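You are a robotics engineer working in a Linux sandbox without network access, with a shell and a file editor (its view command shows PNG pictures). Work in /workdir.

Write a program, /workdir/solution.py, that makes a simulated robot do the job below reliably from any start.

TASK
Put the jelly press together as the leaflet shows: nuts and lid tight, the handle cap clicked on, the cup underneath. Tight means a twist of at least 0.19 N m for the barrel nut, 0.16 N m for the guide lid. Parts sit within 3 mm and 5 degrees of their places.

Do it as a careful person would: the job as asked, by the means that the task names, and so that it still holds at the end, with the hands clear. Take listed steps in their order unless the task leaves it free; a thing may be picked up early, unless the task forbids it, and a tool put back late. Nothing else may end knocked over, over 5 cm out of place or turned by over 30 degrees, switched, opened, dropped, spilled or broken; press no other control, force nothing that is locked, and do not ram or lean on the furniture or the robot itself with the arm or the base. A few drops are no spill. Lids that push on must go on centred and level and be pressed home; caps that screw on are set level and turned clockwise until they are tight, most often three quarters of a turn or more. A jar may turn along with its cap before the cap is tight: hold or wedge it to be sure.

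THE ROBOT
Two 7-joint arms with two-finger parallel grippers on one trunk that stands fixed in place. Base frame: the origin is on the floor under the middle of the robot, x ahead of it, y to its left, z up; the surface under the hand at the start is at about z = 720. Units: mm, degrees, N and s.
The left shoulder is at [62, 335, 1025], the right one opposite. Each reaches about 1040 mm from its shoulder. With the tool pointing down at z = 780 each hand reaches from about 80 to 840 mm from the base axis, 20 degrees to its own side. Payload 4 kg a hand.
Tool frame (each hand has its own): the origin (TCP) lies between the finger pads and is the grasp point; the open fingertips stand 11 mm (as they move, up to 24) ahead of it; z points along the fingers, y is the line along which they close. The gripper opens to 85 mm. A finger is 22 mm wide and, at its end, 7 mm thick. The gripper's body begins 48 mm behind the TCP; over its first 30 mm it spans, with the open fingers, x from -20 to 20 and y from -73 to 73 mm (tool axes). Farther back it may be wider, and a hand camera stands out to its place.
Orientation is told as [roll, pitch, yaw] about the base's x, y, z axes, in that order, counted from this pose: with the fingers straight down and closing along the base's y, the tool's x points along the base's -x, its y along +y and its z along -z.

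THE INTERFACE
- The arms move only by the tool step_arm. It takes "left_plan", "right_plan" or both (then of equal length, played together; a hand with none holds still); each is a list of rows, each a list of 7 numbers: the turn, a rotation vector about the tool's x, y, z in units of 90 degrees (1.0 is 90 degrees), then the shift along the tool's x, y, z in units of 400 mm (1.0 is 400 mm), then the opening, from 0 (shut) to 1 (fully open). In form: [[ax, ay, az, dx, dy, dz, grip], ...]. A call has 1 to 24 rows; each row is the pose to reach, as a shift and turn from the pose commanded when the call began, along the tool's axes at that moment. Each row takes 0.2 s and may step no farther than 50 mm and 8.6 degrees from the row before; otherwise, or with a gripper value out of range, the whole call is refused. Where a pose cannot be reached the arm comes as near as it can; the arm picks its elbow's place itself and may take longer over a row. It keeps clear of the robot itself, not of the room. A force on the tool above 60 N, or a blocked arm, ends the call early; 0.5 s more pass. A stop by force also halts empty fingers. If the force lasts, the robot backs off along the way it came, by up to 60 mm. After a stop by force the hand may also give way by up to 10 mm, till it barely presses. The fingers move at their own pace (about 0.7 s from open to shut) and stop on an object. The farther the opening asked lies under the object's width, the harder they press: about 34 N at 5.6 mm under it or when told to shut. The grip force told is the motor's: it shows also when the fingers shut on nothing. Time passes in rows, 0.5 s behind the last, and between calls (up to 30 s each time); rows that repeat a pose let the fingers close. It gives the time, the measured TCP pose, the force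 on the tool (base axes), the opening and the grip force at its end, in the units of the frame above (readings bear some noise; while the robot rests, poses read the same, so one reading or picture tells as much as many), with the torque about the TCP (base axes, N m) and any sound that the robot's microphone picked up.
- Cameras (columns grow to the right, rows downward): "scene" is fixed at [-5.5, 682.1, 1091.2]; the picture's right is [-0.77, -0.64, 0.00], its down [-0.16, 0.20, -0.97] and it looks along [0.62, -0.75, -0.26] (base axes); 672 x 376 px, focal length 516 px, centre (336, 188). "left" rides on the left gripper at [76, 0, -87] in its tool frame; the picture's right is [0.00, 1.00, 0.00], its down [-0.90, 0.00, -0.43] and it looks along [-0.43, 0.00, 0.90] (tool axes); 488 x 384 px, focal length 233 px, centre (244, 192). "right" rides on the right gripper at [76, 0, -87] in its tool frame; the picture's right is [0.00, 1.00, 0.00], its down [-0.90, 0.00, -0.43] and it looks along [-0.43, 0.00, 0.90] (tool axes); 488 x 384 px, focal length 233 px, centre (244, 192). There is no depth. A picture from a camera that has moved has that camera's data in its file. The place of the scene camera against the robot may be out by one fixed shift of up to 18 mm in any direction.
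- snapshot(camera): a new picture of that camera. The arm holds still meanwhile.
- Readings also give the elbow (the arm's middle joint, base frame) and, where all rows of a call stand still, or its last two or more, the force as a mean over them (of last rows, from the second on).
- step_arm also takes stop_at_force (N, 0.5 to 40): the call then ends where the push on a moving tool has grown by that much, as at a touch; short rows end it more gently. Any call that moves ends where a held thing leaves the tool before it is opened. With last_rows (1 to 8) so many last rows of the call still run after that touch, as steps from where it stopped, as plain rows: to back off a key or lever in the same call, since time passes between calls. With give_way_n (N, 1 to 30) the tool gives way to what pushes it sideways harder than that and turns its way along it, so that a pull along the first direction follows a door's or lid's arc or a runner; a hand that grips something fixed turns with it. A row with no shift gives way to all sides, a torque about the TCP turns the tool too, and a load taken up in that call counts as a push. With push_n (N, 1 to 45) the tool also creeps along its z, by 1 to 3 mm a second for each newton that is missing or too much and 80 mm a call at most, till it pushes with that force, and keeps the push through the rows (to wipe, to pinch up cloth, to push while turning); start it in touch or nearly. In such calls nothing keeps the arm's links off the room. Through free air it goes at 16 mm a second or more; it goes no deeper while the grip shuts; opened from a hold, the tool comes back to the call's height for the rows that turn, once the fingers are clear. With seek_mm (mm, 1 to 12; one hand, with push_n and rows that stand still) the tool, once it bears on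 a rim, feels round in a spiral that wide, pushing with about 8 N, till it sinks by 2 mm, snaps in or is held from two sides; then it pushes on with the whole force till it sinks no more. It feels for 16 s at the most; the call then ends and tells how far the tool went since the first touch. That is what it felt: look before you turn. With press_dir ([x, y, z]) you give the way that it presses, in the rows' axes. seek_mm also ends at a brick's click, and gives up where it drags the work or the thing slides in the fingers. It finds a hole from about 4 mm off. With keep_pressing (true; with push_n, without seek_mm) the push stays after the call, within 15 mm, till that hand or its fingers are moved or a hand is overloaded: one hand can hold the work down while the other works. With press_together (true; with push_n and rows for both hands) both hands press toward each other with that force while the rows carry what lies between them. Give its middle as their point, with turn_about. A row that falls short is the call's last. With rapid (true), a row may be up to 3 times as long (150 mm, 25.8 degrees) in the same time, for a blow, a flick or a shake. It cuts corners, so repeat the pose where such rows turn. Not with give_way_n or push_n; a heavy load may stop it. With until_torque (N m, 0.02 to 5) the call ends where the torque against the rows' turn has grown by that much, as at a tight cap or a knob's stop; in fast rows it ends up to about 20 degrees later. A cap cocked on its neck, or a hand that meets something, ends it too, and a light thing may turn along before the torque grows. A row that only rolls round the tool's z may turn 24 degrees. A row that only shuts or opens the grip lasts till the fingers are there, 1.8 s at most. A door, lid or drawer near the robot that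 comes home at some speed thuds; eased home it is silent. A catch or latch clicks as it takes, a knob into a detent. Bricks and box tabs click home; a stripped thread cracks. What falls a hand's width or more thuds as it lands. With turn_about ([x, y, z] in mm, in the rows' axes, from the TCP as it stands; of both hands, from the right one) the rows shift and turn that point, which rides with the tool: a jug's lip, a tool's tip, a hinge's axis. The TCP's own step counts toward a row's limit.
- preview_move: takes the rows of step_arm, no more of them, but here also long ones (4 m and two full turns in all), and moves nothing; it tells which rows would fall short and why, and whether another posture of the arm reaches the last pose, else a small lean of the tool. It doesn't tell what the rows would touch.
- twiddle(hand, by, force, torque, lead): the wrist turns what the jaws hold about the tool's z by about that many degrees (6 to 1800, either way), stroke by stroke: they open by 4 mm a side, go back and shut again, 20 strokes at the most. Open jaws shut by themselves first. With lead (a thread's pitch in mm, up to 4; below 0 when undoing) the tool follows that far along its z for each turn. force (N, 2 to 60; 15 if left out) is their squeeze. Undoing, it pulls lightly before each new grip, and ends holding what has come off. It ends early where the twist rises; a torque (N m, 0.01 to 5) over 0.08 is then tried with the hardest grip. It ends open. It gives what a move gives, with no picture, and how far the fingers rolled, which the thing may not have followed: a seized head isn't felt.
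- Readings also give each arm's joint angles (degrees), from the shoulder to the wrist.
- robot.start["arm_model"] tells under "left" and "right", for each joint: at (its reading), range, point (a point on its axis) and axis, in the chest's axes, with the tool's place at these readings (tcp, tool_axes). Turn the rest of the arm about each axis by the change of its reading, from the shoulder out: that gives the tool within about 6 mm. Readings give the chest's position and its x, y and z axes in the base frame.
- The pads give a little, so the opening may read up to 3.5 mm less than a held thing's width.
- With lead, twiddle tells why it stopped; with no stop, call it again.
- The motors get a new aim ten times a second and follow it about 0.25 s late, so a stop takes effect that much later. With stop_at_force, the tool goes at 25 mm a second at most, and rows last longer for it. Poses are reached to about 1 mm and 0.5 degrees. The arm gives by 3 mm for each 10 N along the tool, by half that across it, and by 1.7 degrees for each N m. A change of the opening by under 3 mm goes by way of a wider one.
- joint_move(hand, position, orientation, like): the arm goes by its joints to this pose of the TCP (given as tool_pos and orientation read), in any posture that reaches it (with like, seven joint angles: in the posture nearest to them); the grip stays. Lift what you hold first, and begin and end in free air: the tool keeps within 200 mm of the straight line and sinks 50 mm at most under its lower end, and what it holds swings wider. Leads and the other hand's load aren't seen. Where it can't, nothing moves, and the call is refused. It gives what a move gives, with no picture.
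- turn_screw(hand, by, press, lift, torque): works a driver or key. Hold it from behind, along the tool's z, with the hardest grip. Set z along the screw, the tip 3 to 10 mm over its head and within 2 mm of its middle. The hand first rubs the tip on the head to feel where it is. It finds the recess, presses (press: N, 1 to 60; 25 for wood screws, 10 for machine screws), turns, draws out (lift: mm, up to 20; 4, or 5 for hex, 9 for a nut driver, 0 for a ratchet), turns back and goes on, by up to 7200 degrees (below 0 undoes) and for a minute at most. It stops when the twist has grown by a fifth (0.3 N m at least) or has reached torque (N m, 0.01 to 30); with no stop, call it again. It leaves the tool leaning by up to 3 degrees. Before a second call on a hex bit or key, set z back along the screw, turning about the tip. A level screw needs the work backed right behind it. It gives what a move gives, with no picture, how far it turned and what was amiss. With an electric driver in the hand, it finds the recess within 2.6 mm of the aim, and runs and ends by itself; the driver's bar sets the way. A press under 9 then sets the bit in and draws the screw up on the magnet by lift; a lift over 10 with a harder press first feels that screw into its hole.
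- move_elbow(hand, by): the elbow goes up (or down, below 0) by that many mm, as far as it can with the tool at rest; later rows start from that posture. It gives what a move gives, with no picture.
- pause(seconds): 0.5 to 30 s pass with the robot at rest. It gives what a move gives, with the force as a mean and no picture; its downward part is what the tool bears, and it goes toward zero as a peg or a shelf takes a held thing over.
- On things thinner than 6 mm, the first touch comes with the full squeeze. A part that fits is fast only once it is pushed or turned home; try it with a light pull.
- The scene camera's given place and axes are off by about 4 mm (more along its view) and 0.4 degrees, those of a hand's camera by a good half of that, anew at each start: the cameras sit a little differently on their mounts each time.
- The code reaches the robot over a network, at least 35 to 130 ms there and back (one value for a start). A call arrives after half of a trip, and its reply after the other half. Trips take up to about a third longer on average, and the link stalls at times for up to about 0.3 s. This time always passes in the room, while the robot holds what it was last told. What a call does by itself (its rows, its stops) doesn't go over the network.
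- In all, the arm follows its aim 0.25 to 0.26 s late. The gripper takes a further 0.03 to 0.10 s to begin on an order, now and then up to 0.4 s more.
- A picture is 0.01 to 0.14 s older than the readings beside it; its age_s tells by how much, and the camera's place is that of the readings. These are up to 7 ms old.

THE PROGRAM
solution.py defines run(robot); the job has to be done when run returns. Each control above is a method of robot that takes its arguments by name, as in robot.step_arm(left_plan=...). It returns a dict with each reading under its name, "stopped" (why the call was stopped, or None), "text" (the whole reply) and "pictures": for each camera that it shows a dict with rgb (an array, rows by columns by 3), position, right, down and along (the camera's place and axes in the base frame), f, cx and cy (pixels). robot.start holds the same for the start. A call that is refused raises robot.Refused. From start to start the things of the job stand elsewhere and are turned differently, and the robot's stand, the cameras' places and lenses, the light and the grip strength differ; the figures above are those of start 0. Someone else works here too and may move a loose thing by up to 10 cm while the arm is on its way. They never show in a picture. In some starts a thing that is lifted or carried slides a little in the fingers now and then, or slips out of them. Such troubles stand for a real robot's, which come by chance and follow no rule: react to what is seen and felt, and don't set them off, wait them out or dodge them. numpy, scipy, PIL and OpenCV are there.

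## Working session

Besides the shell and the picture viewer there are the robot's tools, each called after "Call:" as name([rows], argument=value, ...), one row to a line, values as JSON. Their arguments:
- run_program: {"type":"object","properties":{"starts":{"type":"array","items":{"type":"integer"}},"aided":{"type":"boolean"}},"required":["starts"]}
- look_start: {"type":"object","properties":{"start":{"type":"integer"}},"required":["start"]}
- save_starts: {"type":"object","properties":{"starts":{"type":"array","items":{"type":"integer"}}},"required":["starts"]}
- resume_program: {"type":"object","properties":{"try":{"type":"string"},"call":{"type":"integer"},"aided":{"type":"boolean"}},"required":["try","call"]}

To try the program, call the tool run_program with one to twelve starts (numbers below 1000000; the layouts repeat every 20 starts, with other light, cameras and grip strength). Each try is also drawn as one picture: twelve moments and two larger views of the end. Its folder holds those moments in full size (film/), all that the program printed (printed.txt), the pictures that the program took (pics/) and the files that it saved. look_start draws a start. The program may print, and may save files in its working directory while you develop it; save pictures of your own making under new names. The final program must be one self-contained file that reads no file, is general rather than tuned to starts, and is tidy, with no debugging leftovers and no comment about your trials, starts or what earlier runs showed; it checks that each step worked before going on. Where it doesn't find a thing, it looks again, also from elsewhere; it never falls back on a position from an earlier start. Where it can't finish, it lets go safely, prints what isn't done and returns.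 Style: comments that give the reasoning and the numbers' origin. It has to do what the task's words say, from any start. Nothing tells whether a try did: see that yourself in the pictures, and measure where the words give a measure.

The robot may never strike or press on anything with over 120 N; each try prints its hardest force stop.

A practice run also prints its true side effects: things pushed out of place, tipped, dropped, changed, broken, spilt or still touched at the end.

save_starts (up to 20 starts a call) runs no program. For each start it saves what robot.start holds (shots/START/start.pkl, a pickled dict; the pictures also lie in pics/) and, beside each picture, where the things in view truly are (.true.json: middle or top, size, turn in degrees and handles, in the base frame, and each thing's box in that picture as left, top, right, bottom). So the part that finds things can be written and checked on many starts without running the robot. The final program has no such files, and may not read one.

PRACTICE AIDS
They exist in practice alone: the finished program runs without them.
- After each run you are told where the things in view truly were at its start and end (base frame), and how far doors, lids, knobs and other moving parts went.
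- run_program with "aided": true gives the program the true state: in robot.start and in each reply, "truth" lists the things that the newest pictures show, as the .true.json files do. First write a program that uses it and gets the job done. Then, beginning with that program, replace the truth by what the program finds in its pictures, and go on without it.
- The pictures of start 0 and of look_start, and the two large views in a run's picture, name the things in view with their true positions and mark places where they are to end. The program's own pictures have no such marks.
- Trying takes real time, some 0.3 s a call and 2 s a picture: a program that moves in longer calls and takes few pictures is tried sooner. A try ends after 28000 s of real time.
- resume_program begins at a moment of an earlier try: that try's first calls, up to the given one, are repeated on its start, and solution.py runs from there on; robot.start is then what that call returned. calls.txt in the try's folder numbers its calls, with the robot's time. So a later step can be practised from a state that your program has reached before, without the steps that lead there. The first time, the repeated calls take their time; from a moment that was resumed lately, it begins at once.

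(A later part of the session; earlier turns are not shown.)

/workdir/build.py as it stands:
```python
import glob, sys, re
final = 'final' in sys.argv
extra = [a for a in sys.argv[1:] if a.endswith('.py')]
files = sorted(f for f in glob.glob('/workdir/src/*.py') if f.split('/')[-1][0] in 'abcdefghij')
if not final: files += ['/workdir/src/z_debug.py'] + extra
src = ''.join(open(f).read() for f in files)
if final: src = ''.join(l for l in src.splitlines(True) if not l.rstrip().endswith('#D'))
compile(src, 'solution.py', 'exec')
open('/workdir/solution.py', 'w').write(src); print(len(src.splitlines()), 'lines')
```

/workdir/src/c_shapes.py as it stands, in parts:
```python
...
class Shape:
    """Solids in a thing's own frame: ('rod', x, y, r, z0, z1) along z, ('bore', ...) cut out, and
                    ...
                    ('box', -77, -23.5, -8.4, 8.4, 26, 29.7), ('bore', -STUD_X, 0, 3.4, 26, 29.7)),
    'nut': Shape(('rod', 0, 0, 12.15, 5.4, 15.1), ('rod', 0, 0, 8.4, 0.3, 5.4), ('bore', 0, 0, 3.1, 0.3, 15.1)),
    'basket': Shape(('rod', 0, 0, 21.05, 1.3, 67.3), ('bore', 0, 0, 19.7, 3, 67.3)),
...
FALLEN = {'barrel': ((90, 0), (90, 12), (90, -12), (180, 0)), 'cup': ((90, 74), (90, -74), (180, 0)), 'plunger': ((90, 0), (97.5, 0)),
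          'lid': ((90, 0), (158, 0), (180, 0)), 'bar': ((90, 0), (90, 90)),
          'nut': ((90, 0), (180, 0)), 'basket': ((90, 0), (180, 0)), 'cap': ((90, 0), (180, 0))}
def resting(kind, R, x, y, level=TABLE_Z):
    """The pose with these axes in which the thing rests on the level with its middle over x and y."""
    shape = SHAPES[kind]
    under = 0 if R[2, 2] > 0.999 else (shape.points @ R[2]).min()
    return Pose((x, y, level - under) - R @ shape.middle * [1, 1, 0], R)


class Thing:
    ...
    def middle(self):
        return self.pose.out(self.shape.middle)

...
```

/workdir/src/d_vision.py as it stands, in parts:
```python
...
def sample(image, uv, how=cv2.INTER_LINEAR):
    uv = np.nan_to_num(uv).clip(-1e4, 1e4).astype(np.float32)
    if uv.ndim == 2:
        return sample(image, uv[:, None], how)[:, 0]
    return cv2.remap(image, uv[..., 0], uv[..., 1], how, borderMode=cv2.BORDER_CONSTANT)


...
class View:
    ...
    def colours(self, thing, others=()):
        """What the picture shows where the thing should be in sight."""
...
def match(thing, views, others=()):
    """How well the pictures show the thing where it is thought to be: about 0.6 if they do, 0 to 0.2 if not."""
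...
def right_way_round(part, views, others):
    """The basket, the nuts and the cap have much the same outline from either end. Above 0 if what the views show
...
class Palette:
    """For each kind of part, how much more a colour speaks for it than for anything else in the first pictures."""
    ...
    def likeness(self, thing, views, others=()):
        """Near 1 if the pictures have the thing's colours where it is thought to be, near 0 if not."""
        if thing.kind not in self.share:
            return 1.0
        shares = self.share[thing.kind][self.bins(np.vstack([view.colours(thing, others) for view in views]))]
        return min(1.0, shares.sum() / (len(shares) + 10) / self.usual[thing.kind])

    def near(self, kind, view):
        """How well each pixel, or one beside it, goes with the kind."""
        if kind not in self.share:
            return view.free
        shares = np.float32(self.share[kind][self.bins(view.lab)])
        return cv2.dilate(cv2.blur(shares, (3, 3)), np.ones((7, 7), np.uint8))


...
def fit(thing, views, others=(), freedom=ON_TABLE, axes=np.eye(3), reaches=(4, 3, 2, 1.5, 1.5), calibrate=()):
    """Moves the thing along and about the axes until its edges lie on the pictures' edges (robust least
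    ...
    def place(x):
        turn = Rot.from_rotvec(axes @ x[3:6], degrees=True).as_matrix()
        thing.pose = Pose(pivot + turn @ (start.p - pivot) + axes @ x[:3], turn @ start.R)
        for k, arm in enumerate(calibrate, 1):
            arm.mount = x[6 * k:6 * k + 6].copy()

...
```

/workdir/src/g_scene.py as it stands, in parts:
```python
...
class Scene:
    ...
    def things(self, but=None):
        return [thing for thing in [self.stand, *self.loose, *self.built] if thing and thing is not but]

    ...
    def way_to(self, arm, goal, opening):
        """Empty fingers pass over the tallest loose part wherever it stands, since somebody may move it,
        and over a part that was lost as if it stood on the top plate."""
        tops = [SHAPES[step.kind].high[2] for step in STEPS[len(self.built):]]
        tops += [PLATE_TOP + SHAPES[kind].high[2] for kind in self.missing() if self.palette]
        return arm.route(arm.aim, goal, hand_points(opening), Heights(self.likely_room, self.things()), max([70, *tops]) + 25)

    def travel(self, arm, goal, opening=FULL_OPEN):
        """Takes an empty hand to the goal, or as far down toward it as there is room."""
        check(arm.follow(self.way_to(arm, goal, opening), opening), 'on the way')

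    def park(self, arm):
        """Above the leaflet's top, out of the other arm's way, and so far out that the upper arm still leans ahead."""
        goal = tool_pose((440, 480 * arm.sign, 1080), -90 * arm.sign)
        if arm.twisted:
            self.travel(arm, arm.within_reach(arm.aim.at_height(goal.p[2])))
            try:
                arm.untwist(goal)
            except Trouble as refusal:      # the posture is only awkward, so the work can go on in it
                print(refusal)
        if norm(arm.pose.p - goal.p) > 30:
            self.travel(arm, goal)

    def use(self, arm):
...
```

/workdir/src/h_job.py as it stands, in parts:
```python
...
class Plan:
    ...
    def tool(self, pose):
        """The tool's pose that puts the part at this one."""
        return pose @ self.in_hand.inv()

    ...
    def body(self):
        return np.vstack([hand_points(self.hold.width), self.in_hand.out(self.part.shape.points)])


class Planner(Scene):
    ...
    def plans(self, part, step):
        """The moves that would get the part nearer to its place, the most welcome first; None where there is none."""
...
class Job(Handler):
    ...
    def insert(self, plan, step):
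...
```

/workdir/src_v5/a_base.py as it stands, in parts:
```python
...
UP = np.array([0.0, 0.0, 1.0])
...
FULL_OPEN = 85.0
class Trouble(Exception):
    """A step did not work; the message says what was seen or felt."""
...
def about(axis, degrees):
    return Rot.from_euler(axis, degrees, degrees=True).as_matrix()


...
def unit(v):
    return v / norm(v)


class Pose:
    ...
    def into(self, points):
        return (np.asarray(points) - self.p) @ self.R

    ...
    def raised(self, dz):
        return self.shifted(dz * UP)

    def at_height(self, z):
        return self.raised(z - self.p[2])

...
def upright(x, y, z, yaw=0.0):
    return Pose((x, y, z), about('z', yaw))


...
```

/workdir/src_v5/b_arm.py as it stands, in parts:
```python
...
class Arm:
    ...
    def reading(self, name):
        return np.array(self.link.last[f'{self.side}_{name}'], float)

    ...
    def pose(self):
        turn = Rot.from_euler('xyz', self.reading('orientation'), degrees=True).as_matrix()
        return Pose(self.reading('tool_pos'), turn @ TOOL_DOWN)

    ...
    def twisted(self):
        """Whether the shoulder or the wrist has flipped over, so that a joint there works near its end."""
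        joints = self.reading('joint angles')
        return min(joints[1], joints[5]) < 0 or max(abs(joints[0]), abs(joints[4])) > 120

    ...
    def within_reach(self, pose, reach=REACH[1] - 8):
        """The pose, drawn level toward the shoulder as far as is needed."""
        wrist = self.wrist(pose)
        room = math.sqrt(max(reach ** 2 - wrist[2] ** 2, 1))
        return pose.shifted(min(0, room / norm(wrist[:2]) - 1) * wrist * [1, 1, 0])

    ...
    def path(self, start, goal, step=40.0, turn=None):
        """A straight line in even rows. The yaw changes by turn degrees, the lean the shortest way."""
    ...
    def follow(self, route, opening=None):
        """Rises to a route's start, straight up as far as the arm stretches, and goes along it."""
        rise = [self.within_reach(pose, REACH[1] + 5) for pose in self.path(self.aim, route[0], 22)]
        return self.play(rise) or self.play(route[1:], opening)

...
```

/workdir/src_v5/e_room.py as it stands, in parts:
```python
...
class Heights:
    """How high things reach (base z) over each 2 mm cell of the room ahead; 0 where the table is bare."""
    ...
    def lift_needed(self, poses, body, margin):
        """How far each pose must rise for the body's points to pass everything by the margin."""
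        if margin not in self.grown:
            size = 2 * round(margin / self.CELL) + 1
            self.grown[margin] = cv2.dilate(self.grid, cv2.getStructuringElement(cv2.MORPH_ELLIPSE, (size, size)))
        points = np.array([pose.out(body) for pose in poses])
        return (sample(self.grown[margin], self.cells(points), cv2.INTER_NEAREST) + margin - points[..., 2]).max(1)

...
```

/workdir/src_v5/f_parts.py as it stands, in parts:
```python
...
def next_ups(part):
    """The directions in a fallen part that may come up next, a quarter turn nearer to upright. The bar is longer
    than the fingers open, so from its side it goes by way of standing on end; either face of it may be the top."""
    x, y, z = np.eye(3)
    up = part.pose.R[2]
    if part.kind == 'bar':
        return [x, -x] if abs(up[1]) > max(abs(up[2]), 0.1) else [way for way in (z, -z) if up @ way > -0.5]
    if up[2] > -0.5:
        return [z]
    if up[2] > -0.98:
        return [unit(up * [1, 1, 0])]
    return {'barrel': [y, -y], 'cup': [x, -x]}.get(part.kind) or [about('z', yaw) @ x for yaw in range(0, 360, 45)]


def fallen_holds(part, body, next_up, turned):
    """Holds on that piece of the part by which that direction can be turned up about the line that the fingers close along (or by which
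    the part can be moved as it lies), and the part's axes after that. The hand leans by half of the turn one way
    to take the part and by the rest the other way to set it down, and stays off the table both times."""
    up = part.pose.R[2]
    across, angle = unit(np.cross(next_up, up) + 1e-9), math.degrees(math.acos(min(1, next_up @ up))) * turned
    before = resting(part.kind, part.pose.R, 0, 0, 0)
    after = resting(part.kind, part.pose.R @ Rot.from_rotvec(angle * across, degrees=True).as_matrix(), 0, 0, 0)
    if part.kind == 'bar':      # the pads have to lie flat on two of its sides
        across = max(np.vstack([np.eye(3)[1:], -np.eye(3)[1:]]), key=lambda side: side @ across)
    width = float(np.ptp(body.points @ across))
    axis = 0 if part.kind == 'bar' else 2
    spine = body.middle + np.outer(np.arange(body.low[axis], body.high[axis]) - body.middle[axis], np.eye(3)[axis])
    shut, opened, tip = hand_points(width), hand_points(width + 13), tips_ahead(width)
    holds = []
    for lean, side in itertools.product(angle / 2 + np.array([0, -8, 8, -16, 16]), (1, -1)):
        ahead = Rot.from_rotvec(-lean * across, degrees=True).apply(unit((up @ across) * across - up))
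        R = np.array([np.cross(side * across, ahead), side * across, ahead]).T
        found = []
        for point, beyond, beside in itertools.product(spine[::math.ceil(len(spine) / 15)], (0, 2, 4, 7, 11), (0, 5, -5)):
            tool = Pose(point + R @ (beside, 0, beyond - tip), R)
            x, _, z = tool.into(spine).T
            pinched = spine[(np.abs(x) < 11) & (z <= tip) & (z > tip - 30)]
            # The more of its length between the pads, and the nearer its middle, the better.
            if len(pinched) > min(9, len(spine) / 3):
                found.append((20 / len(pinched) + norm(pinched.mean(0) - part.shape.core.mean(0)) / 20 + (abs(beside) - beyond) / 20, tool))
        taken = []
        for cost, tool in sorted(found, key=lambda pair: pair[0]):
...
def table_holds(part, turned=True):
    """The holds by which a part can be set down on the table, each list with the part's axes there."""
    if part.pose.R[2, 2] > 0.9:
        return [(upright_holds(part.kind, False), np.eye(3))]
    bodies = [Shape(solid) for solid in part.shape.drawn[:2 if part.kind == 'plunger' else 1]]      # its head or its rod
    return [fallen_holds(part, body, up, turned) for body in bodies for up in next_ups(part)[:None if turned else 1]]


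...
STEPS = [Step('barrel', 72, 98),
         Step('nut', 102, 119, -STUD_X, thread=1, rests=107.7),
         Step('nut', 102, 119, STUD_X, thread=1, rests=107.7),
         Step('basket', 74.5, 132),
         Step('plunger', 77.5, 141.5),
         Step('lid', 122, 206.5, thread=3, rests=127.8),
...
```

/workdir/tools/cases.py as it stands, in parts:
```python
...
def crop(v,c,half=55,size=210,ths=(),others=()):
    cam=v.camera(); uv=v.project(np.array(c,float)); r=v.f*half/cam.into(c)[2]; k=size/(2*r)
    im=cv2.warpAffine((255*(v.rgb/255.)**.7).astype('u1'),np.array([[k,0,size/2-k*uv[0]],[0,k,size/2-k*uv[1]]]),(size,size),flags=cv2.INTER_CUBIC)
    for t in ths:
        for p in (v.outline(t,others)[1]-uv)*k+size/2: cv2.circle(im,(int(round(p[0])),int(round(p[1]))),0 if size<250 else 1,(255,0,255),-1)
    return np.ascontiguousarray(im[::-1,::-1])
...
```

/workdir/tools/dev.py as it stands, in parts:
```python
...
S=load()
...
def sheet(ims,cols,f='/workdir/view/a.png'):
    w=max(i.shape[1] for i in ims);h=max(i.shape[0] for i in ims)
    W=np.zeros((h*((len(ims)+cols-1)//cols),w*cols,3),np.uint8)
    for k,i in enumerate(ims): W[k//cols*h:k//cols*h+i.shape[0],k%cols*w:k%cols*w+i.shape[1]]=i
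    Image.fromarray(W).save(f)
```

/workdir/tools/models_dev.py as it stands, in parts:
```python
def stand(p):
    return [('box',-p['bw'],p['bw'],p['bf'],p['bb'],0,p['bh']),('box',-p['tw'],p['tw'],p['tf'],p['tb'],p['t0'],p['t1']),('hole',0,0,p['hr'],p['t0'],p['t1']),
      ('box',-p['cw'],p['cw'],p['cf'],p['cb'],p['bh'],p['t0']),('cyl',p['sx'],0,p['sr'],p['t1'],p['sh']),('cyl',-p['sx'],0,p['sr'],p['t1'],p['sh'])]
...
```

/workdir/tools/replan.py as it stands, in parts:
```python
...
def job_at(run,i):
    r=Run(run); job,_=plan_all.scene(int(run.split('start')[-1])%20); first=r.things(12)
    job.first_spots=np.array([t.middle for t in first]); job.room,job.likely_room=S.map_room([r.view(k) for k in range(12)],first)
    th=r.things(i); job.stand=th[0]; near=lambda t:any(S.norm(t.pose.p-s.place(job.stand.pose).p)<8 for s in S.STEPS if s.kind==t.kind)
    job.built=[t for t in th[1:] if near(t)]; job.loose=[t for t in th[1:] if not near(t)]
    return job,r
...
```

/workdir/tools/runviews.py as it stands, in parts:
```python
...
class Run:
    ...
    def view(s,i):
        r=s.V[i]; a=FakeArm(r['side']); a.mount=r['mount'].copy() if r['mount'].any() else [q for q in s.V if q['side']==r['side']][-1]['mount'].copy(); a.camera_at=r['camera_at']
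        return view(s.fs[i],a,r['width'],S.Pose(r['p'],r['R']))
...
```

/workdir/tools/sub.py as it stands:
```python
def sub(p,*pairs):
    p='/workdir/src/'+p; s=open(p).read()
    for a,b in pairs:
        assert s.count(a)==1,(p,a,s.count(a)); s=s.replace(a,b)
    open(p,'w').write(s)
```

```bash
cd /workdir; cat src/d_vision.py
```

```text
# ---------------------------------------------------------------- seeing

def sample(image, uv, how=cv2.INTER_LINEAR):
    uv = np.nan_to_num(uv).clip(-1e4, 1e4).astype(np.float32)
    if uv.ndim == 2:
        return sample(image, uv[:, None], how)[:, 0]
    return cv2.remap(image, uv[..., 0], uv[..., 1], how, borderMode=cv2.BORDER_CONSTANT)


def edge_field(lab, blur=0.7):
    """Each pixel's edge as a vector at twice its angle, nearing length 1 for a clear edge whatever its
    contrast or sign. Grain is about 1 unit of Lab a pixel, so edges count from 2 on."""
    smooth = cv2.GaussianBlur(lab, (0, 0), blur)
    gx, gy = (cv2.Scharr(smooth, cv2.CV_32F, *d, scale=1 / 32) for d in ((1, 0), (0, 1)))
    xx, yy, xy = (gx * gx).sum(2), (gy * gy).sum(2), (gx * gy).sum(2)
    return np.dstack([xx - yy, 2 * xy]) / (xx + yy + 2.0 ** 2)[..., None]


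def doubled(normals):
    x, y = normals.T
    return np.c_[x * x - y * y, 2 * x * y]


class View:
    """One picture of a hand's camera."""

    def __init__(self, picture, arm):
        self.arm, self.tool, self.rgb = arm, arm.pose, np.ascontiguousarray(picture['rgb'], np.uint8)
        axes = np.array([picture['right'], picture['down'], picture['along']], float).T
        # The camera's place is taken from the tool's reading, since the moves are measured by that too.
        self.given = Pose(self.tool.out(arm.camera_at), Rot.from_matrix(axes).as_matrix())
        self.f, self.centre = picture['f'], np.array([picture['cx'], picture['cy']]) - 0.5
        self.lab = cv2.cvtColor(self.rgb.astype(np.float32) / 255, cv2.COLOR_RGB2Lab) * np.float32([1, 0.7, 0.7])
        self.field = edge_field(self.lab)
        # What the hand covers, with 5 pixels to spare for the camera's error on its mount.
        covered = np.zeros(self.rgb.shape[:2], np.uint8)
        for corners in finger_pieces(arm.width):
            uv = self.project(self.tool.out(corners))
            cv2.fillConvexPoly(covered, cv2.convexHull(uv.round().astype(np.int32)), 1)
        covered[[0, -1]] = covered[:, [0, -1]] = 1
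        self.free = np.float32(1 - cv2.dilate(covered, np.ones((9, 9), np.uint8)))

    def camera(self):
        mount = self.arm.mount
        return self.given @ Pose(mount[:3], Rot.from_rotvec(mount[3:], degrees=True).as_matrix())

    def project(self, points, camera=None):
        q = (camera or self.camera()).into(points)
        return self.centre + self.f * q[..., :2] / np.maximum(q[..., 2:], 1.0)

    def rays(self, uv):
        rays = np.c_[(uv - self.centre) / self.f, np.ones(len(uv))] @ self.camera().R.T
        return rays / np.linalg.norm(rays, axis=1)[:, None]

    def outline(self, thing, others=()):
        """The thing's edge points in sight: in its own frame, in the picture, and their normals there."""
        camera = self.camera()
        if sample(self.free, self.project(thing.pose.out(thing.shape.points[::7]), camera)).max() < 1:
            return np.zeros((0, 3)), np.zeros((0, 2)), np.zeros((0, 2))
        own, directions = thing.shape.outline(thing.pose.into(camera.p))
        points = thing.pose.out(own)
        uv = self.project(points, camera)
        along = self.project(thing.pose.out(own + 0.1 * directions), camera) - uv
        length = np.linalg.norm(along, axis=1)
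        seen = (sample(self.free, uv) > 0.99) & (length > 0.01)
        for other in others:
            if other is not thing and seen.any():
                seen[seen] = ~other.shape.hides(other.pose.into(points[seen]), other.pose.into(camera.p))
        return own[seen], uv[seen], along[seen, ::-1] * [-1, 1] / length[seen, None]

    def colours(self, thing, others=()):
        """What the picture shows where the thing should be in sight."""
        camera, points = self.camera(), thing.pose.out(thing.shape.core)
        uv = self.project(points, camera)
        seen = sample(self.free, uv) > 0.99
        for other in others:
            if other is not thing and seen.any():
                seen[seen] = ~other.shape.hides(other.pose.into(points[seen]), other.pose.into(camera.p))
        return sample(self.lab, uv)[seen]

    def find_edges(self, uv, normals, reach):
        """Looks along each normal for the strongest edge nearby; gives how far off it is and how strong."""
        steps = np.arange(-reach - 1, reach + 1.01, 0.25)
        lines = uv[:, None] + normals[:, None] * steps[:, None]
        sideways = normals[:, None, ::-1] * [-1, 1]
        profile = sum(sample(self.lab, lines + k * sideways, cv2.INTER_CUBIC) for k in (-1, 0, 1)) / 3
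        slope = np.linalg.norm(profile[:, 4:] - profile[:, :-4], axis=2)
        before, here, after, steps = slope[:, :-2], slope[:, 1:-1], slope[:, 2:], steps[3:-3]
        peaks = np.where((here >= after) & (here > before), here, 0)
        at = np.arange(len(uv)), np.argmax(peaks * np.exp(-0.5 * (steps / (0.6 * reach)) ** 2), axis=1)
        bend = np.minimum(before[at] - 2 * here[at] + after[at], -1e-6)
        return steps[at[1]] + 0.25 * np.clip(0.5 * (before[at] - after[at]) / bend, -1, 1), peaks[at]


def match(thing, views, others=()):
    """How well the pictures show the thing where it is thought to be: about 0.6 if they do, 0 to 0.2 if not."""
    total = count = 0
    for view in views:
        _, uv, normals = view.outline(thing, others)
        if len(uv):
            total += float((sample(view.field, uv) * doubled(normals)).sum())
            count += len(uv)
    return total / (count + 10)


def underside_mark(kind, view, uv):
    """Above 0 if an end that shows at these pixels (rings from its middle outward) looks like the part's underside."""
    if kind == 'basket':        # the holes in its floor give edges of 0.5; the far half of its mouth is smooth (0.17)
        return np.linalg.norm(sample(view.field, uv), axis=2).mean() - 0.33
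    light, _, yellow = np.moveaxis(sample(view.lab, uv), -1, 0)
    if kind == 'nut':           # its brass collar has a yellow of 16 or more, its top 3 or less
        return np.clip((np.median(yellow[3:]) - 8) / 30, -0.25, 0.25)
    # The cap's hole has under 0.35 of the light of the face round it, the middle of its dome over 0.6.
    return np.clip(0.5 - np.percentile(light[:2], 20) / max(1, np.median(light[3:])), -0.25, 0.25)


def right_way_round(part, views, others):
    """The basket, the nuts and the cap have much the same outline from either end. Above 0 if what the views show
    of the ends fits the pose, below 0 if the part is the other way round."""
    basket, votes = part.kind == 'basket', [0.0]
    ring = np.array([about('z', yaw)[0] for yaw in range(0, 360, 15)])
    for view, (z, outward) in itertools.product(views, ((part.shape.low[2], -1), (part.shape.high[2], 1))):
        camera = view.camera().p
        eye = part.pose.into(camera) - z * UP
        radii, arc = (np.linspace(9.5, 15.5, 5), ring[ring @ eye < 0]) if basket else (np.linspace(1.4, 7, 5), ring)
        spots = part.pose.out(np.multiply.outer(radii, arc) + z * UP)
        uv = view.project(spots)
        if outward * eye[2] > 0.5 * norm(eye) and sample(view.free, uv).min() > 0.99 and \
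                all(other.shape.hides(other.pose.into(spots[-1]), other.pose.into(camera)).mean() < 0.3 for other in others):
            mark = underside_mark(part.kind, view, uv)
            # A plain dark face is no proof of a nut's or the cap's top, as their sides look the same.
            votes.append(-outward * mark if basket or outward < 0 or mark > 0 else 0.0)
    note('    votes', np.round(votes[1:], 2), part.pose.R[:, 2].round(1))  #D
    return float(np.mean(votes))


class Palette:
    """For each kind of part, how much more a colour speaks for it than for anything else in the first pictures."""
    BIN, COUNT = np.array([5.0, 1.5, 1.5]), (21, 64, 64)

    def __init__(self, views, things):
        everything = self.spread([view.lab[view.free > 0][::5] for view in views])
        self.share, self.usual = {}, {}
        for kind in {thing.kind for thing in things}:
            own = self.spread([view.colours(thing, things) for view in views for thing in things if thing.kind == kind])
            self.share[kind] = own / (own + everything + 1e-6)
            self.usual[kind] = (own * self.share[kind]).sum()       # low for steel, which mirrors its surroundings

    def bins(self, lab):
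        return tuple(np.moveaxis(np.clip(lab / self.BIN + [0, 32, 32], 0, np.array(self.COUNT) - 1).astype(int), -1, 0))

    def spread(self, samples):
        counts = np.zeros(self.COUNT)
        np.add.at(counts, self.bins(np.vstack(samples)), 1)
        return gaussian_filter(counts / max(1, counts.sum()), 1, mode='nearest')

    def likeness(self, thing, views, others=()):
        """Near 1 if the pictures have the thing's colours where it is thought to be, near 0 if not."""
        if thing.kind not in self.share:
            return 1.0
        shares = self.share[thing.kind][self.bins(np.vstack([view.colours(thing, others) for view in views]))]
        return min(1.0, shares.sum() / (len(shares) + 10) / self.usual[thing.kind])

    def near(self, kind, view):
        """How well each pixel, or one beside it, goes with the kind."""
        if kind not in self.share:
            return view.free
        shares = np.float32(self.share[kind][self.bins(view.lab)])
        return cv2.dilate(cv2.blur(shares, (3, 3)), np.ones((7, 7), np.uint8))


ON_TABLE = (30, 30, 0, 0, 0, 30)         # how far a fit may shift (mm) and turn (degrees) a thing that stands
MOUNT_ERROR = (1.5, 1.5, 3.0, 0.2, 0.2, 0.2)    # the task's figures for the hands' cameras


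def fit(thing, views, others=(), freedom=ON_TABLE, axes=np.eye(3), reaches=(4, 3, 2, 1.5, 1.5), calibrate=()):
    """Moves the thing along and about the axes until its edges lie on the pictures' edges (robust least
    squares). The cameras of the arms in calibrate are moved on their mounts along with it."""
    start = thing.pose
    pivot = start.out(thing.shape.middle * [0, 0, 1])
    spread = np.concatenate([freedom, *[MOUNT_ERROR for _ in calibrate]]).astype(float)
    free = np.flatnonzero(spread)
    x = np.concatenate([np.zeros(6), *[arm.mount for arm in calibrate]])

    def place(x):
        turn = Rot.from_rotvec(axes @ x[3:6], degrees=True).as_matrix()
        thing.pose = Pose(pivot + turn @ (start.p - pivot) + axes @ x[:3], turn @ start.R)
        for k, arm in enumerate(calibrate, 1):
            arm.mount = x[6 * k:6 * k + 6].copy()

    def errors(x, found):
        place(x)
        return np.concatenate([((view.project(thing.pose.out(own)) - uv) * normals).sum(1) for view, own, uv, normals in found])

    for reach in reaches:
        found, trust = [], []
        for view in views:
            own, uv, normals = view.outline(thing, others)
            if len(own):
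                off, strength = view.find_edges(uv, normals, reach)
                found.append((view, own, uv + normals * off[:, None], normals))
                trust.append(np.clip((strength - 1.5) / 7, 0, 1))
        if not found:
            return
        trust, error = np.concatenate(trust), errors(x, found)
        slopes = np.array([(errors(x + 0.01 * np.eye(len(x))[k], found) - error) / 0.01 for k in free]).T
        prior, step = 1 / spread[free] ** 2, np.zeros(len(free))
        for _ in range(5):
            weighted = slopes.T * trust / (1 + ((error + slopes @ step) / (0.25 * reach)) ** 2)
            step = -np.linalg.solve(weighted @ slopes + np.diag(prior), weighted @ error + prior * x[free])
        x[free] += step
        place(x)


def any_way_up(kind, spot, level, views, weights, count):
    """The likeliest poses of a part that leans on something within 24 mm of a spot, with its lowest point on the
    level. Its outline is tried in turns about 20 degrees apart, against edges that are blurred to match."""
    shifts = np.array(list(itertools.product(range(-24, 25, 4), range(-24, 25, 4), (0, 4))))
    fields = [cv2.GaussianBlur(view.field * weight[..., None], (0, 0), 1.5) for view, weight in zip(views, weights)]
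    moves = [view.project(spot + shifts) - view.project(spot) for view in views]

    def best(turns):
        found = []
        for R in turns:
            thing, total, points = Thing(kind, resting(kind, R, *spot[:2], level)), np.zeros(len(shifts)), 10
            for view, field, move in zip(views, fields, moves):
                _, uv, normals = view.outline(thing)
                if len(uv):
                    total += np.tensordot(sample(field, uv + move[:, None]), doubled(normals), 2)
                    points += len(uv)
            found.append((total.max() / points, Thing(kind, thing.pose.shifted(shifts[np.argmax(total)]))))
        return [thing for _, thing in sorted(found, key=lambda pair: -pair[0])[:count]]

    guesses = best(Rot.random(300, 0).as_matrix())
    if kind in REPEATS:     # with its axis about right, it is turned round that, and end over end
        rolls = [about('x', roll) for roll in range(0, 180, 8)] if kind == 'bar' else \
            [about('x', over) @ about('z', yaw) for over in (0, 180) for yaw in range(0, REPEATS[kind], 15)]
        guesses = best(guess.pose.R @ roll for guess in guesses for roll in rolls)
    return guesses


class Overhead:
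    """Pictures laid onto level planes over a piece of the table. Edges that truly lie at a plane's height
    fall on each other there from all views, so a rim of known size and height stands out."""
    CELL = 2.0

    def __init__(self, views, table, centre, half, behind=(), weights=None):
        self.views, self.table, self.behind, self.fields = views, table, behind, {}
        self.weights = weights or [view.free for view in views]
        across = np.arange(-half, half + 1, self.CELL)
        self.xy = np.dstack(np.meshgrid(centre[0] + across, centre[1] + across))
        self.ruled_out = np.zeros(self.xy.shape[:2], bool)      # where no candidates are wanted

    def layers(self, height):
        """Each view laid onto the plane, with where it sees the plane."""
        points = np.dstack([self.xy, np.full(self.xy.shape[:2], self.table + height)])
        for view, weight in zip(self.views, self.weights):
            free = view.free.copy()
            for thing in self.behind:
                for solid in thing.shape.solids:
                    uv = view.project(thing.pose.out(Shape.edges(solid, None)[0]))
                    cv2.fillConvexPoly(free, cv2.convexHull(uv.round().astype(np.int32)), 0)
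            uv = view.project(points)
            yield sample(view.lab, uv), cv2.erode(sample(free, uv), np.ones((3, 3), np.uint8)), sample(weight, uv)

    def field(self, height):
        if height not in self.fields:
            total = count = 0
            for lab, seen, weight in self.layers(height):
                total, count = total + edge_field(lab, 0.5) * (seen * weight)[..., None], count + seen
            self.fields[height] = total / (count + 0.7)[..., None]
        return self.fields[height]

    def candidates(self, kind, count, lean=0, spin=0):
        """The likeliest places of a thing that rests so, by the level edges that it shows from above."""
        shape, R = SHAPES[kind], about('x', lean) @ about('z', spin)
        rest = resting(kind, R, 0, 0, 0)
        own, directions = shape.outline(rest.into(1e4 * UP))
        points, directions = rest.out(own), directions @ R.T
        level = (np.abs(directions[:, 2]) < 0.7) & (points[:, 2] > 4)
        points, directions = points[level], directions[level]
        heights = 3 * np.round(points[:, 2] / 3)
        size = math.ceil(np.linalg.norm(points[:, :2], axis=1).max() / self.CELL) + 1
        yaws = np.arange(0, 360 if lean % 180 else REPEATS.get(kind, 1), 4 if kind == 'stand' else 6)
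        best, best_yaw = np.full(self.xy.shape[:2], -np.inf), np.zeros(self.xy.shape[:2])
        for yaw in yaws:
            score, turn = 0, about('z', yaw)[:2, :2].T
            for height in np.unique(heights):
                u, v = (points[heights == height, :2] @ turn / self.CELL + size).round().astype(int).T
                for channel, weights in enumerate(-doubled(directions[heights == height, :2] @ turn).T):
                    kernel = np.zeros((2 * size + 1,) * 2, np.float32)
                    np.add.at(kernel, (v, u), weights)
                    score = score + cv2.filter2D(self.field(height)[..., channel], -1, kernel, borderType=cv2.BORDER_CONSTANT)
            best_yaw[score > best] = yaw
            best = np.maximum(best, score)
        best[self.ruled_out], found = -np.inf, []
        for _ in range(count):
            at = np.unravel_index(np.argmax(best), best.shape)
            if best[at] == -np.inf:
                break
            for back in (0, 180)[:1 + (lean == 90)]:        # from above, a lying part looks much the same either way round
                found.append(Thing(kind, resting(kind, about('z', best_yaw[at] + back) @ R, *self.xy[at], self.table)))
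            best[np.linalg.norm(self.xy - self.xy[at], axis=2) < 14] = -np.inf
        return found
```

```bash
cd /workdir; export OMP_NUM_THREADS=1 OPENBLAS_NUM_THREADS=1; cat > /tmp/v2.py <<'E'
import sys; sys.path.insert(0,'/workdir/tools')
from cases import *
ims=[]
for run,idx,c,yaws in (('028_start213',range(41,47),(616,30,732),range(0,360,10)),('028_start217',range(110,116),(442,-30,732),range(0,360,10))):
    r=Run(run); V=[r.view(i) for i in idx]; known=[t for t in r.things(idx[0])]
    best=[]
    for y in yaws:
        t=S.Thing('nut',S.resting('nut',S.about('z',y)@S.about('x',90),*c[:2])); S.fit(t,V,known,reaches=(4,2.5,1.5)); best.append((S.match(t,V,known),t))
    best.sort(key=lambda b:-b[0]); pal=S.Palette([r.view(i) for i in range(12)],r.things(12))
    for m,t in best[:1]+best[8:9]: print(round(m,2),t.pose.R[:,2].round(2),t.middle.round(1),pal.likeness(t,V,known),S.right_way_round(t,V,known),any(map(t.overlaps,known)))
    u=S.Thing('nut',S.upright(*c[:2],720)); S.fit(u,V,known,reaches=(8,6,4,2.5,1.5)); print('upright',S.match(u,V,known),pal.likeness(u,V,known))
    for v in V: ims.append(crop(v,c,25,250,[best[0][1]],known))
sheet(ims,6)
E
python3 /tmp/v2.py
```

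```text
0.14 [-1.   -0.08  0.  ] [612.7  31.  732.2] 0.8978429985495074 0.0 False
0.11 [ 0.83 -0.55  0.  ] [616.2  29.1 732.2] 0.8725873821950234 0.0 False
upright 0.33825107464791243 0.8110707169345439
0.4 [0.47 0.88 0.  ] [441.8 -29.9 732.2] 0.8998721752188498 0.0 False
0.22 [-0.34 -0.94  0.  ] [442.4 -28.4 732.2] 0.8425968857445143 -0.11343362927436829 False
upright 0.42414879889516066 0.8681262752384529
```

View /workdir/view/a.png

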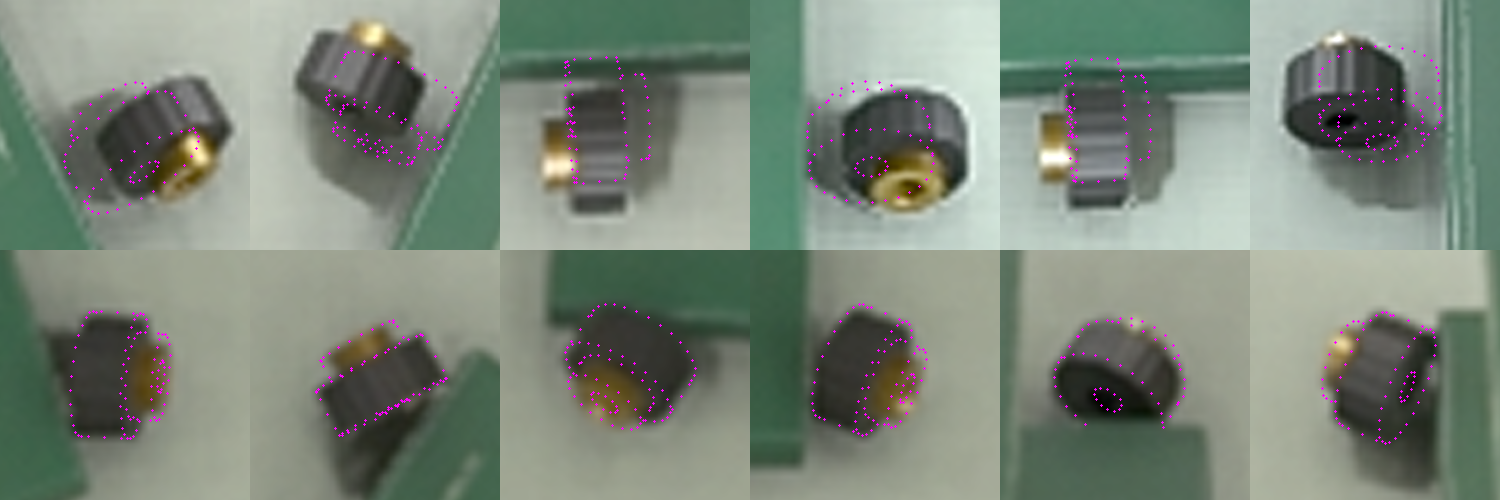

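```bash
cd /workdir; export OMP_NUM_THREADS=1 OPENBLAS_NUM_THREADS=1; cat > /tmp/v2.py <<'E'
import sys; sys.path.insert(0,'/workdir/tools')
from cases import *
ims=[]
def nut(rc,z0,z1,z2,R=12.15): return S.Shape(('rod',0,0,R,z1,z2),('rod',0,0,rc,z0,z1),('bore',0,0,3.1,z0,z2))
for run,idx,c in (('028_start213',range(41,47),(613,24,732)),('028_start217',range(110,116),(442,-30,732))):
    r=Run(run); V=[r.view(i) for i in idx]; known=[t for t in r.things(idx[0])]
    print([[ (t['centre'],t['tilt']) for t in r.V[i]['truth'] if t['name']=='barrel nut'] for i in idx][::2])
    best=[]
    for y in range(0,360,15):
        t=S.Thing('nut',S.resting('nut',S.about('z',y)@S.about('x',90),*c[:2]),nut(6.5,0.3,5.8,15.6)); S.fit(t,V,known,reaches=(6,4,2.5,1.5)); best.append((S.match(t,V,known),t))
    m,t=max(best,key=lambda b:b[0]); print(m,t.middle,t.pose.R[:,2])
    for p in [(8.4,.3,5.4,15.1),(7,.3,5.4,15.1),(6.5,.3,5.4,15.1),(6,.3,5.4,15.1),(5.5,.3,5.4,15.1),(6.5,0.3,6,15.6),(6.5,0,5.5,15.6),(6.5,0,6,16),(6,0,5.5,16),(6,0,5,15.5),(6,0,5,16)]:
        u=S.Thing('nut',t.pose,nut(*p)); S.fit(u,V,known,reaches=(2.5,1.5,1.5)); print(p,round(S.match(u,V,known),3))
    for v in V: ims.append(crop(v,c,25,250,[t],known))
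sheet(ims,6)
E
python3 /tmp/v2.py
```

```text
[[([504.0, 304.0, 728.0], 0), ([607.0, 23.0, 732.0], 90)], [([504.0, 304.0, 728.0], 0), ([607.0, 23.0, 732.0], 90)], [([504.0, 304.0, 728.0], 0), ([607.0, 23.0, 732.0], 90)]]
0.36985986789279157 [607.65063202  23.66020291 732.15      ] [0.99070211 0.13604897 0.        ]
(8.4, 0.3, 5.4, 15.1) 0.409
(7, 0.3, 5.4, 15.1) 0.433
(6.5, 0.3, 5.4, 15.1) 0.427
(6, 0.3, 5.4, 15.1) 0.427
(5.5, 0.3, 5.4, 15.1) 0.42
(6.5, 0.3, 6, 15.6) 0.449
(6.5, 0, 5.5, 15.6) 0.461
(6.5, 0, 6, 16) 0.465
(6, 0, 5.5, 16) 0.463
(6, 0, 5, 15.5) 0.45
(6, 0, 5, 16) 0.452
[[([360.0, 66.0, 728.0], 0), ([442.0, -30.0, 732.0], 90)], [([360.0, 66.0, 728.0], 0), ([442.0, -30.0, 732.0], 90)], [([360.0, 66.0, 728.0], 0), ([442.0, -30.0, 732.0], 90)]]
0.4270802456894341 [441.69054767 -30.13646689 732.15      ] [0.46537909 0.88511146 0.        ]
(8.4, 0.3, 5.4, 15.1) 0.4
(7, 0.3, 5.4, 15.1) 0.418
(6.5, 0.3, 5.4, 15.1) 0.424
(6, 0.3, 5.4, 15.1) 0.428
(5.5, 0.3, 5.4, 15.1) 0.428
(6.5, 0.3, 6, 15.6) 0.423
(6.5, 0, 5.5, 15.6) 0.431
(6.5, 0, 6, 16) 0.43
(6, 0, 5.5, 16) 0.44
(6, 0, 5, 15.5) 0.438
(6, 0, 5, 16) 0.441
```

View /workdir/view/a.png

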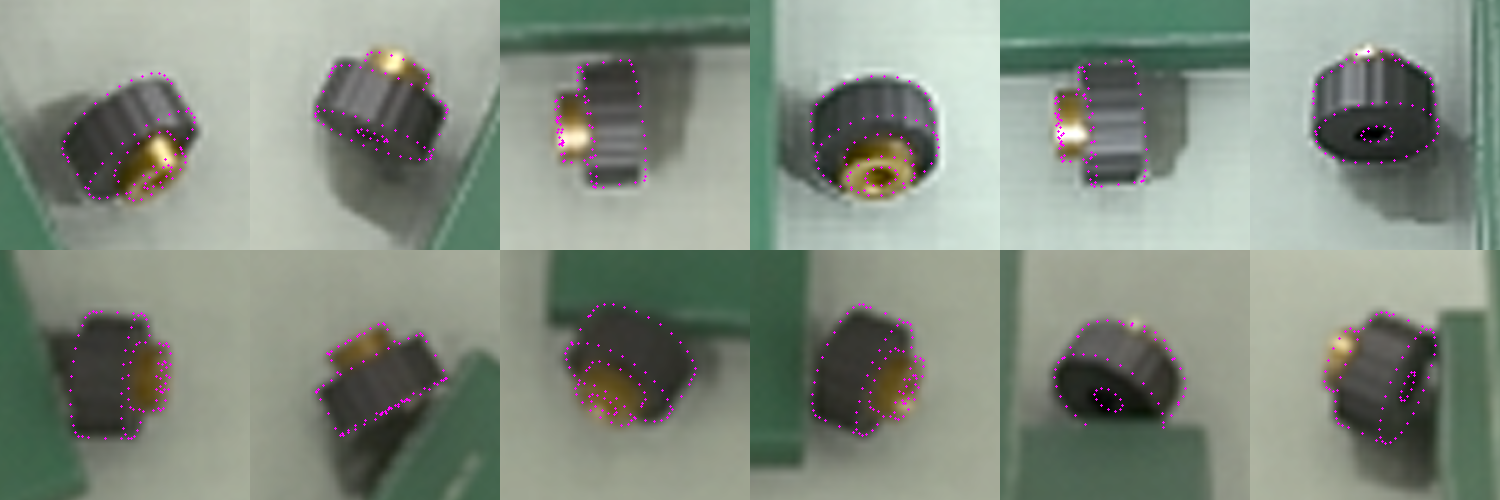

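```bash
cd /workdir; export OMP_NUM_THREADS=1 OPENBLAS_NUM_THREADS=1; cp -r src src_v6; cat > tools/near.py <<'E'
"""offline planning for parts that came to rest against the stand: near.py kind count"""
import sys; sys.path.insert(0,'/workdir/tools')
from replan import *
def one(a):
    s,kind,k=a; job,r=job_at(f'023_start{s}',12); rng=np.random.default_rng(1000*s+k); t0=time.time()
    n=[i for i,st in enumerate(S.STEPS) if st.kind==kind][0]; step=S.STEPS[n]
    for st in S.STEPS[:n]:
        job.loose.remove([p for p in job.loose if p.kind==st.kind][0]); job.built.append(S.Thing(st.kind,st.place(job.stand.pose)))
    part=[p for p in job.loose if p.kind==kind][0]; home=part.pose.p; H=S.Heights(job.likely_room,job.things(part)); HS=S.Heights(things=[job.stand])
    rests=[x for x in S.FALLEN[kind] if x[0]<100] if rng.random()<.6 else [(0,0),(180,0)]
    while True:
        xy=home+rng.random()*(job.stand.pose.p-home)+rng.normal(0,60,3); lean,spin=rests[rng.integers(len(rests))]
        part.pose=S.resting(kind,S.about('z',rng.random()*360)@S.about('x',lean)@S.about('z',spin),*xy[:2])
        if H.lift_needed([part.pose],part.shape.points,0)[0]<=0 and HS.lift_needed([part.pose],part.shape.points,6)[0]>0: break
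    out=[]; start=job.stand.pose.into(part.middle)[:2].round(); ax=(part.pose.R[:,2]@job.stand.pose.R).round(1)
    for _ in range(7):
        pl=next(filter(None,job.plans(part,step)),None)
        if not pl: out.append('NONE'); break
        g=pl.tool(pl.part.pose)
        if not pl.onto_table: out.append('PUT'); break
        pl.part.pose=pl.way[0].raised(-10)
        out.append('%s%s %.0f>%.0f;'%(pl.part.kind,'' if job.wary else '(bold)',np.degrees(np.arccos(min(1,-g.R[2,2]))),np.degrees(np.arccos(pl.part.pose.R[2,2].clip(-1,1)))))
    print(s,k,lean,start,ax,*out,'%.0fs'%(time.time()-t0),flush=True); return out[-1]=='PUT'
if __name__=='__main__':
    with Pool(2) as pool: R=pool.map(one,[(s,sys.argv[1],k) for s in (0,1,2,3,4,5,7,9,11,12,13,14) for k in range(int(sys.argv[2]))],1)
    print(sum(R),'of',len(R))
E
cat tools/dev.py | head -20; python3 build.py; timeout 570 python3 tools/near.py cap 2
```

```text
import sys,glob,json,pickle,re,time,types
import numpy as np, cv2
from PIL import Image
np.set_printoptions(suppress=True,linewidth=200)
def load(parts='abcdefghijz'):
    m=types.ModuleType('sol'); sys.modules['sol']=m; src=''.join(open(f).read() for f in sorted(glob.glob('/workdir/src/*.py')) if f.split('/')[-1][0] in parts)
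    exec(compile(src,'sol','exec'),m.__dict__); return m
S=load()
class FakeArm:
    def __init__(s,side): s.side=side; s.mount=np.zeros(6); s.camera_at=np.array([75.7,0,-87.4]); s.width=85.; s.pose=None
NOM=S.Pose((75.6,0,-87.3),np.array([[0,1,0],[-.9028,0,-.43],[-.43,0,.9028]]).T)
def pic(f):
    j=json.load(open(f[:-4]+'.json')); j['rgb']=np.array(Image.open(f).convert('RGB')); return j
def view(f,arm,width=85.,tool=None):
    j=pic(f); cam=S.Pose(j['position'],S.Rot.from_matrix(np.array([j['right'],j['down'],j['along']]).T).as_matrix())
    arm.pose=tool or cam@NOM.inv(); arm.width=width; v=S.View(j,arm); v.name=f.split('/')[-1]; return v
KIND={'press stand':'stand','catch cup':'cup','press barrel':'barrel','pierced basket':'basket','plunger':'plunger','handle bar':'bar','barrel nut':'nut','guide lid':'lid','handle cap':'cap'}
def things(truth):
    out=[]
    for t in truth:
1886 lines
0 1 90 [  3. -80.] [0. 1. 0.] cap 8>90; cap 45>0; PUT 10s
0 0 180 [-21.  95.] [-0. -0. -1.] NONE 27s
1 1 0 [ 46. -78.] [0. 0. 1.] PUT 0s
1 0 90 [99. 53.] [-0.8  0.6  0. ] NONE 20s
2 1 90 [87. 95.] [-0.2 -1.   0. ] cap 16>90; cap 45>0; PUT 10s
2 0 90 [-60.  98.] [-0.5 -0.9  0. ] NONE 20s
3 1 0 [-15. 101.] [0. 0. 1.] PUT 0s
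3 0 90 [-99.  83.] [-1.   0.1  0. ] cap 8>90; cap 45>0; PUT 11s
4 0 90 [-27. -76.] [ 1.  -0.2  0. ] NONE 20s
5 0 90 [  7. -78.] [ 0.4 -0.9  0. ] cap 53>0; PUT 1s
4 1 90 [ -8. -78.] [1.  0.1 0. ] NONE 20s
7 0 90 [ 3. 98.] [-0.2  1.   0. ] cap 16>90; cap 45>0; PUT 9s
7 1 0 [-23. 101.] [0. 0. 1.] PUT 0s
5 1 90 [42. 99.] [-0.3 -0.9  0. ] NONE 20s
9 1 0 [-31. -82.] [0. 0. 1.] PUT 0s
11 0 180 [ 21. -80.] [ 0.  0. -1.] cap 53>90; cap 29>0; PUT 2s
11 1 0 [-70. -77.] [0. 0. 1.] PUT 0s
9 0 90 [-102.   -3.] [ 0.6 -0.8  0. ] NONE 19s
12 1 90 [-90. -81.] [ 0.1 -1.   0. ] cap 45>0; PUT 1s
13 0 90 [-46. -83.] [ 0.3 -0.9  0. ] cap 45>0; PUT 1s
13 1 90 [ 72. -77.] [0.6 0.8 0. ] NONE 21s
12 0 180 [-100.   20.] [ 0. -0. -1.] NONE 32s
14 0 0 [-102.  -57.] [0. 0. 1.] PUT 0s
14 1 180 [-97. -56.] [ 0.  0. -1.] cap 45>90; cap 0>90; cap 45>0; PUT 11s
15 of 24
```

```bash
cd /workdir; export OMP_NUM_THREADS=1 OPENBLAS_NUM_THREADS=1; cat > /tmp/e.py <<'E'
import sys; sys.path.insert(0,'tools')
from sub import sub
sub('f_parts.py',
('''def fallen_holds(part, body, next_up, turned):
    """Holds on that piece of the part by which that direction can be turned up about the line that the fingers close along (or by which
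    the part can be moved as it lies), and the part's axes after that. The hand leans by half of the turn one way
    to take the part and by the rest the other way to set it down, and stays off the table both times."""
    up = part.pose.R[2]
    across, angle = unit(np.cross(next_up, up) + 1e-9), math.degrees(math.acos(min(1, next_up @ up))) * turned
''','''def fallen_holds(part, body, across, angle=0):
    """Holds on that piece of the part, closing along across, by which it can be turned by the angle about that
    line, and the part's axes after that. The hand leans by about half of the turn one way to take the part
    and by the rest the other way to set it down, and stays off the table both times."""
    up = part.pose.R[2]
'''),
('''    holds = []
    for lean, side in itertools.product(angle / 2 + np.array([0, -8, 8, -16, 16]), (1, -1)):
''','''    centres = spine[np.abs((spine - body.middle) @ across) < 0.6]
    holds, leans = [], angle / 2 + np.array([0, -8, 8, -16, 16] if angle else [0, -15, 15, -30, 30, -45, 45])
    for lean, side in itertools.product(leans, (1, -1)):
'''),
("itertools.product(spine[::math.ceil(len(spine) / 15)], (0, 2, 4, 7, 11), (0, 5, -5))","itertools.product(centres[::math.ceil(len(centres) / 15)], (0, 2, 4, 7, 11), (0, 5, -5))"),
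('''    return [fallen_holds(part, body, up, turned) for body in bodies for up in next_ups(part)[:None if turned else 1]]
''','''    up = part.pose.R[2]
    turns = [(unit(np.cross(way, up) + 1e-9), math.degrees(math.acos(min(1, way @ up)))) for way in next_ups(part)]
    if turned:
        return [fallen_holds(part, body, *turn) for body in bodies for turn in turns]
    # To get a part away from a wall as it lies, the fingers may also close aslant round it, or on a small one's ends.
    lines, lying = [across for across, _ in turns[:math.ceil(len(turns) / 2)]], abs(up[2]) < 0.2 and part.kind != 'bar'
    lines += [about('z', roll) @ lines[0] for roll in (-30, 30) if lying]
    ends = [fallen_holds(part, part.shape, UP)] if lying and part.kind in ('nut', 'cap') else []
    return [fallen_holds(part, body, across) for across in lines for body in bodies] + ends
'''))
sub('c_shapes.py',("Shape(('rod', 0, 0, 12.15, 5.4, 15.1), ('rod', 0, 0, 8.4, 0.3, 5.4), ('bore', 0, 0, 3.1, 0.3, 15.1))","Shape(('rod', 0, 0, 12.15, 5.4, 15.3), ('rod', 0, 0, 6.3, 0.2, 5.4), ('bore', 0, 0, 3.1, 0.2, 15.3))"))
sub('d_vision.py',
('''    light, _, yellow = np.moveaxis(sample(view.lab, uv), -1, 0)
    if kind == 'nut':           # its brass collar has a yellow of 16 or more, its top 3 or less
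        return np.clip((np.median(yellow[3:]) - 8) / 30, -0.25, 0.25)
''','''    light = sample(view.lab, uv)[..., 0]
'''),
('''    """The basket, the nuts and the cap have much the same outline from either end. Above 0 if what the views show
    of the ends fits the pose, below 0 if the part is the other way round."""
    basket''','''    """The basket, the nuts and the cap have much the same outline from either end. Above 0 if what the views show
    of the ends fits the pose, below 0 if the part is the other way round."""
    if part.kind == 'nut':      # its brass collar has a yellow of 16 or more, the rest of it 3 or less
        knurl, collar = (Thing('nut', part.pose, Shape(solid)) for solid in part.shape.drawn[:2])
        yellow = np.concatenate([view.colours(collar, [knurl, *others])[:, 2] for view in views])
        return float(np.clip((yellow - 8) / 30, -0.25, 0.25).sum() / (len(yellow) + 50))
    basket'''),
("# A plain dark face is no proof of a nut's or the cap's top, as their sides look the same.","# A plain dark face is no proof of the cap's top, as its side looks the same."))
sub('g_scene.py',
('''        if arm.twisted:
            self.travel(arm, arm.within_reach(arm.aim.at_height(goal.p[2])))
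            try:
''','''        if arm.twisted:
            above = arm.within_reach(arm.aim.at_height(goal.p[2]))
            for _ in range(6):      # with a joint at its end, the arm only gains some 30 mm a try
                if arm.pose.p[2] < above.p[2] - 30:
                    arm.follow(self.way_to(arm, above, FULL_OPEN), FULL_OPEN)
            if arm.pose.p[2] < above.p[2] - 30:
                raise Trouble(f'the {arm.side} arm cannot rise')
            try:
'''))
sub('b_arm.py',
('''        """Whether the shoulder or the wrist has flipped over, so that a joint there works near its end."""
        joints = self.reading('joint angles')
        return min''','''        """Whether the shoulder or the wrist has flipped over, so that a joint there works near its end."""
        joints = self.reading('joint angles')
        return min'''))
E
python3 /tmp/e.py; timeout 570 python3 tools/near.py cap 2
```

```text
0 1 90 [  3. -80.] [0. 1. 0.] cap 15>90; cap 45>0; PUT 10s
0 0 180 [-21.  95.] [-0. -0. -1.] NONE 31s
1 1 0 [ 46. -78.] [0. 0. 1.] PUT 0s
1 0 90 [99. 53.] [-0.8  0.6  0. ] NONE 22s
2 1 90 [87. 95.] [-0.2 -1.   0. ] cap 15>90; cap 45>0; PUT 10s
2 0 90 [-60.  98.] [-0.5 -0.9  0. ] NONE 22s
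3 1 0 [-15. 101.] [0. 0. 1.] PUT 0s
3 0 90 [-99.  83.] [-1.   0.1  0. ] cap 15>90; cap 45>0; PUT 11s
4 0 90 [-27. -76.] [ 1.  -0.2  0. ] cap 30>90; cap 45>0; PUT 10s
4 1 90 [ -8. -78.] [1.  0.1 0. ] cap 30>90; cap 45>0; PUT 10s
5 0 90 [  7. -78.] [ 0.4 -0.9  0. ] cap 53>0; PUT 1s
7 0 90 [ 3. 98.] [-0.2  1.   0. ] cap 15>90; cap 45>0; PUT 10s
7 1 0 [-23. 101.] [0. 0. 1.] PUT 0s
5 1 90 [42. 99.] [-0.3 -0.9  0. ] NONE 23s
9 1 0 [-31. -82.] [0. 0. 1.] PUT 0s
11 0 180 [ 21. -80.] [ 0.  0. -1.] cap 53>90; cap 29>0; PUT 2s
11 1 0 [-70. -77.] [0. 0. 1.] PUT 0s
9 0 90 [-102.   -3.] [ 0.6 -0.8  0. ] NONE 22s
12 1 90 [-90. -81.] [ 0.1 -1.   0. ] cap 45>0; PUT 1s
13 0 90 [-46. -83.] [ 0.3 -0.9  0. ] cap 45>0; PUT 1s
12 0 180 [-100.   20.] [ 0. -0. -1.] cap 30>180; cap 45>90; cap 45>0; PUT 17s
14 0 0 [-102.  -57.] [0. 0. 1.] PUT 0s
14 1 180 [-97. -56.] [ 0.  0. -1.] cap 45>90; cap 0>90; cap 45>0; PUT 11s
13 1 90 [ 72. -77.] [0.6 0.8 0. ] NONE 22s
18 of 24
```

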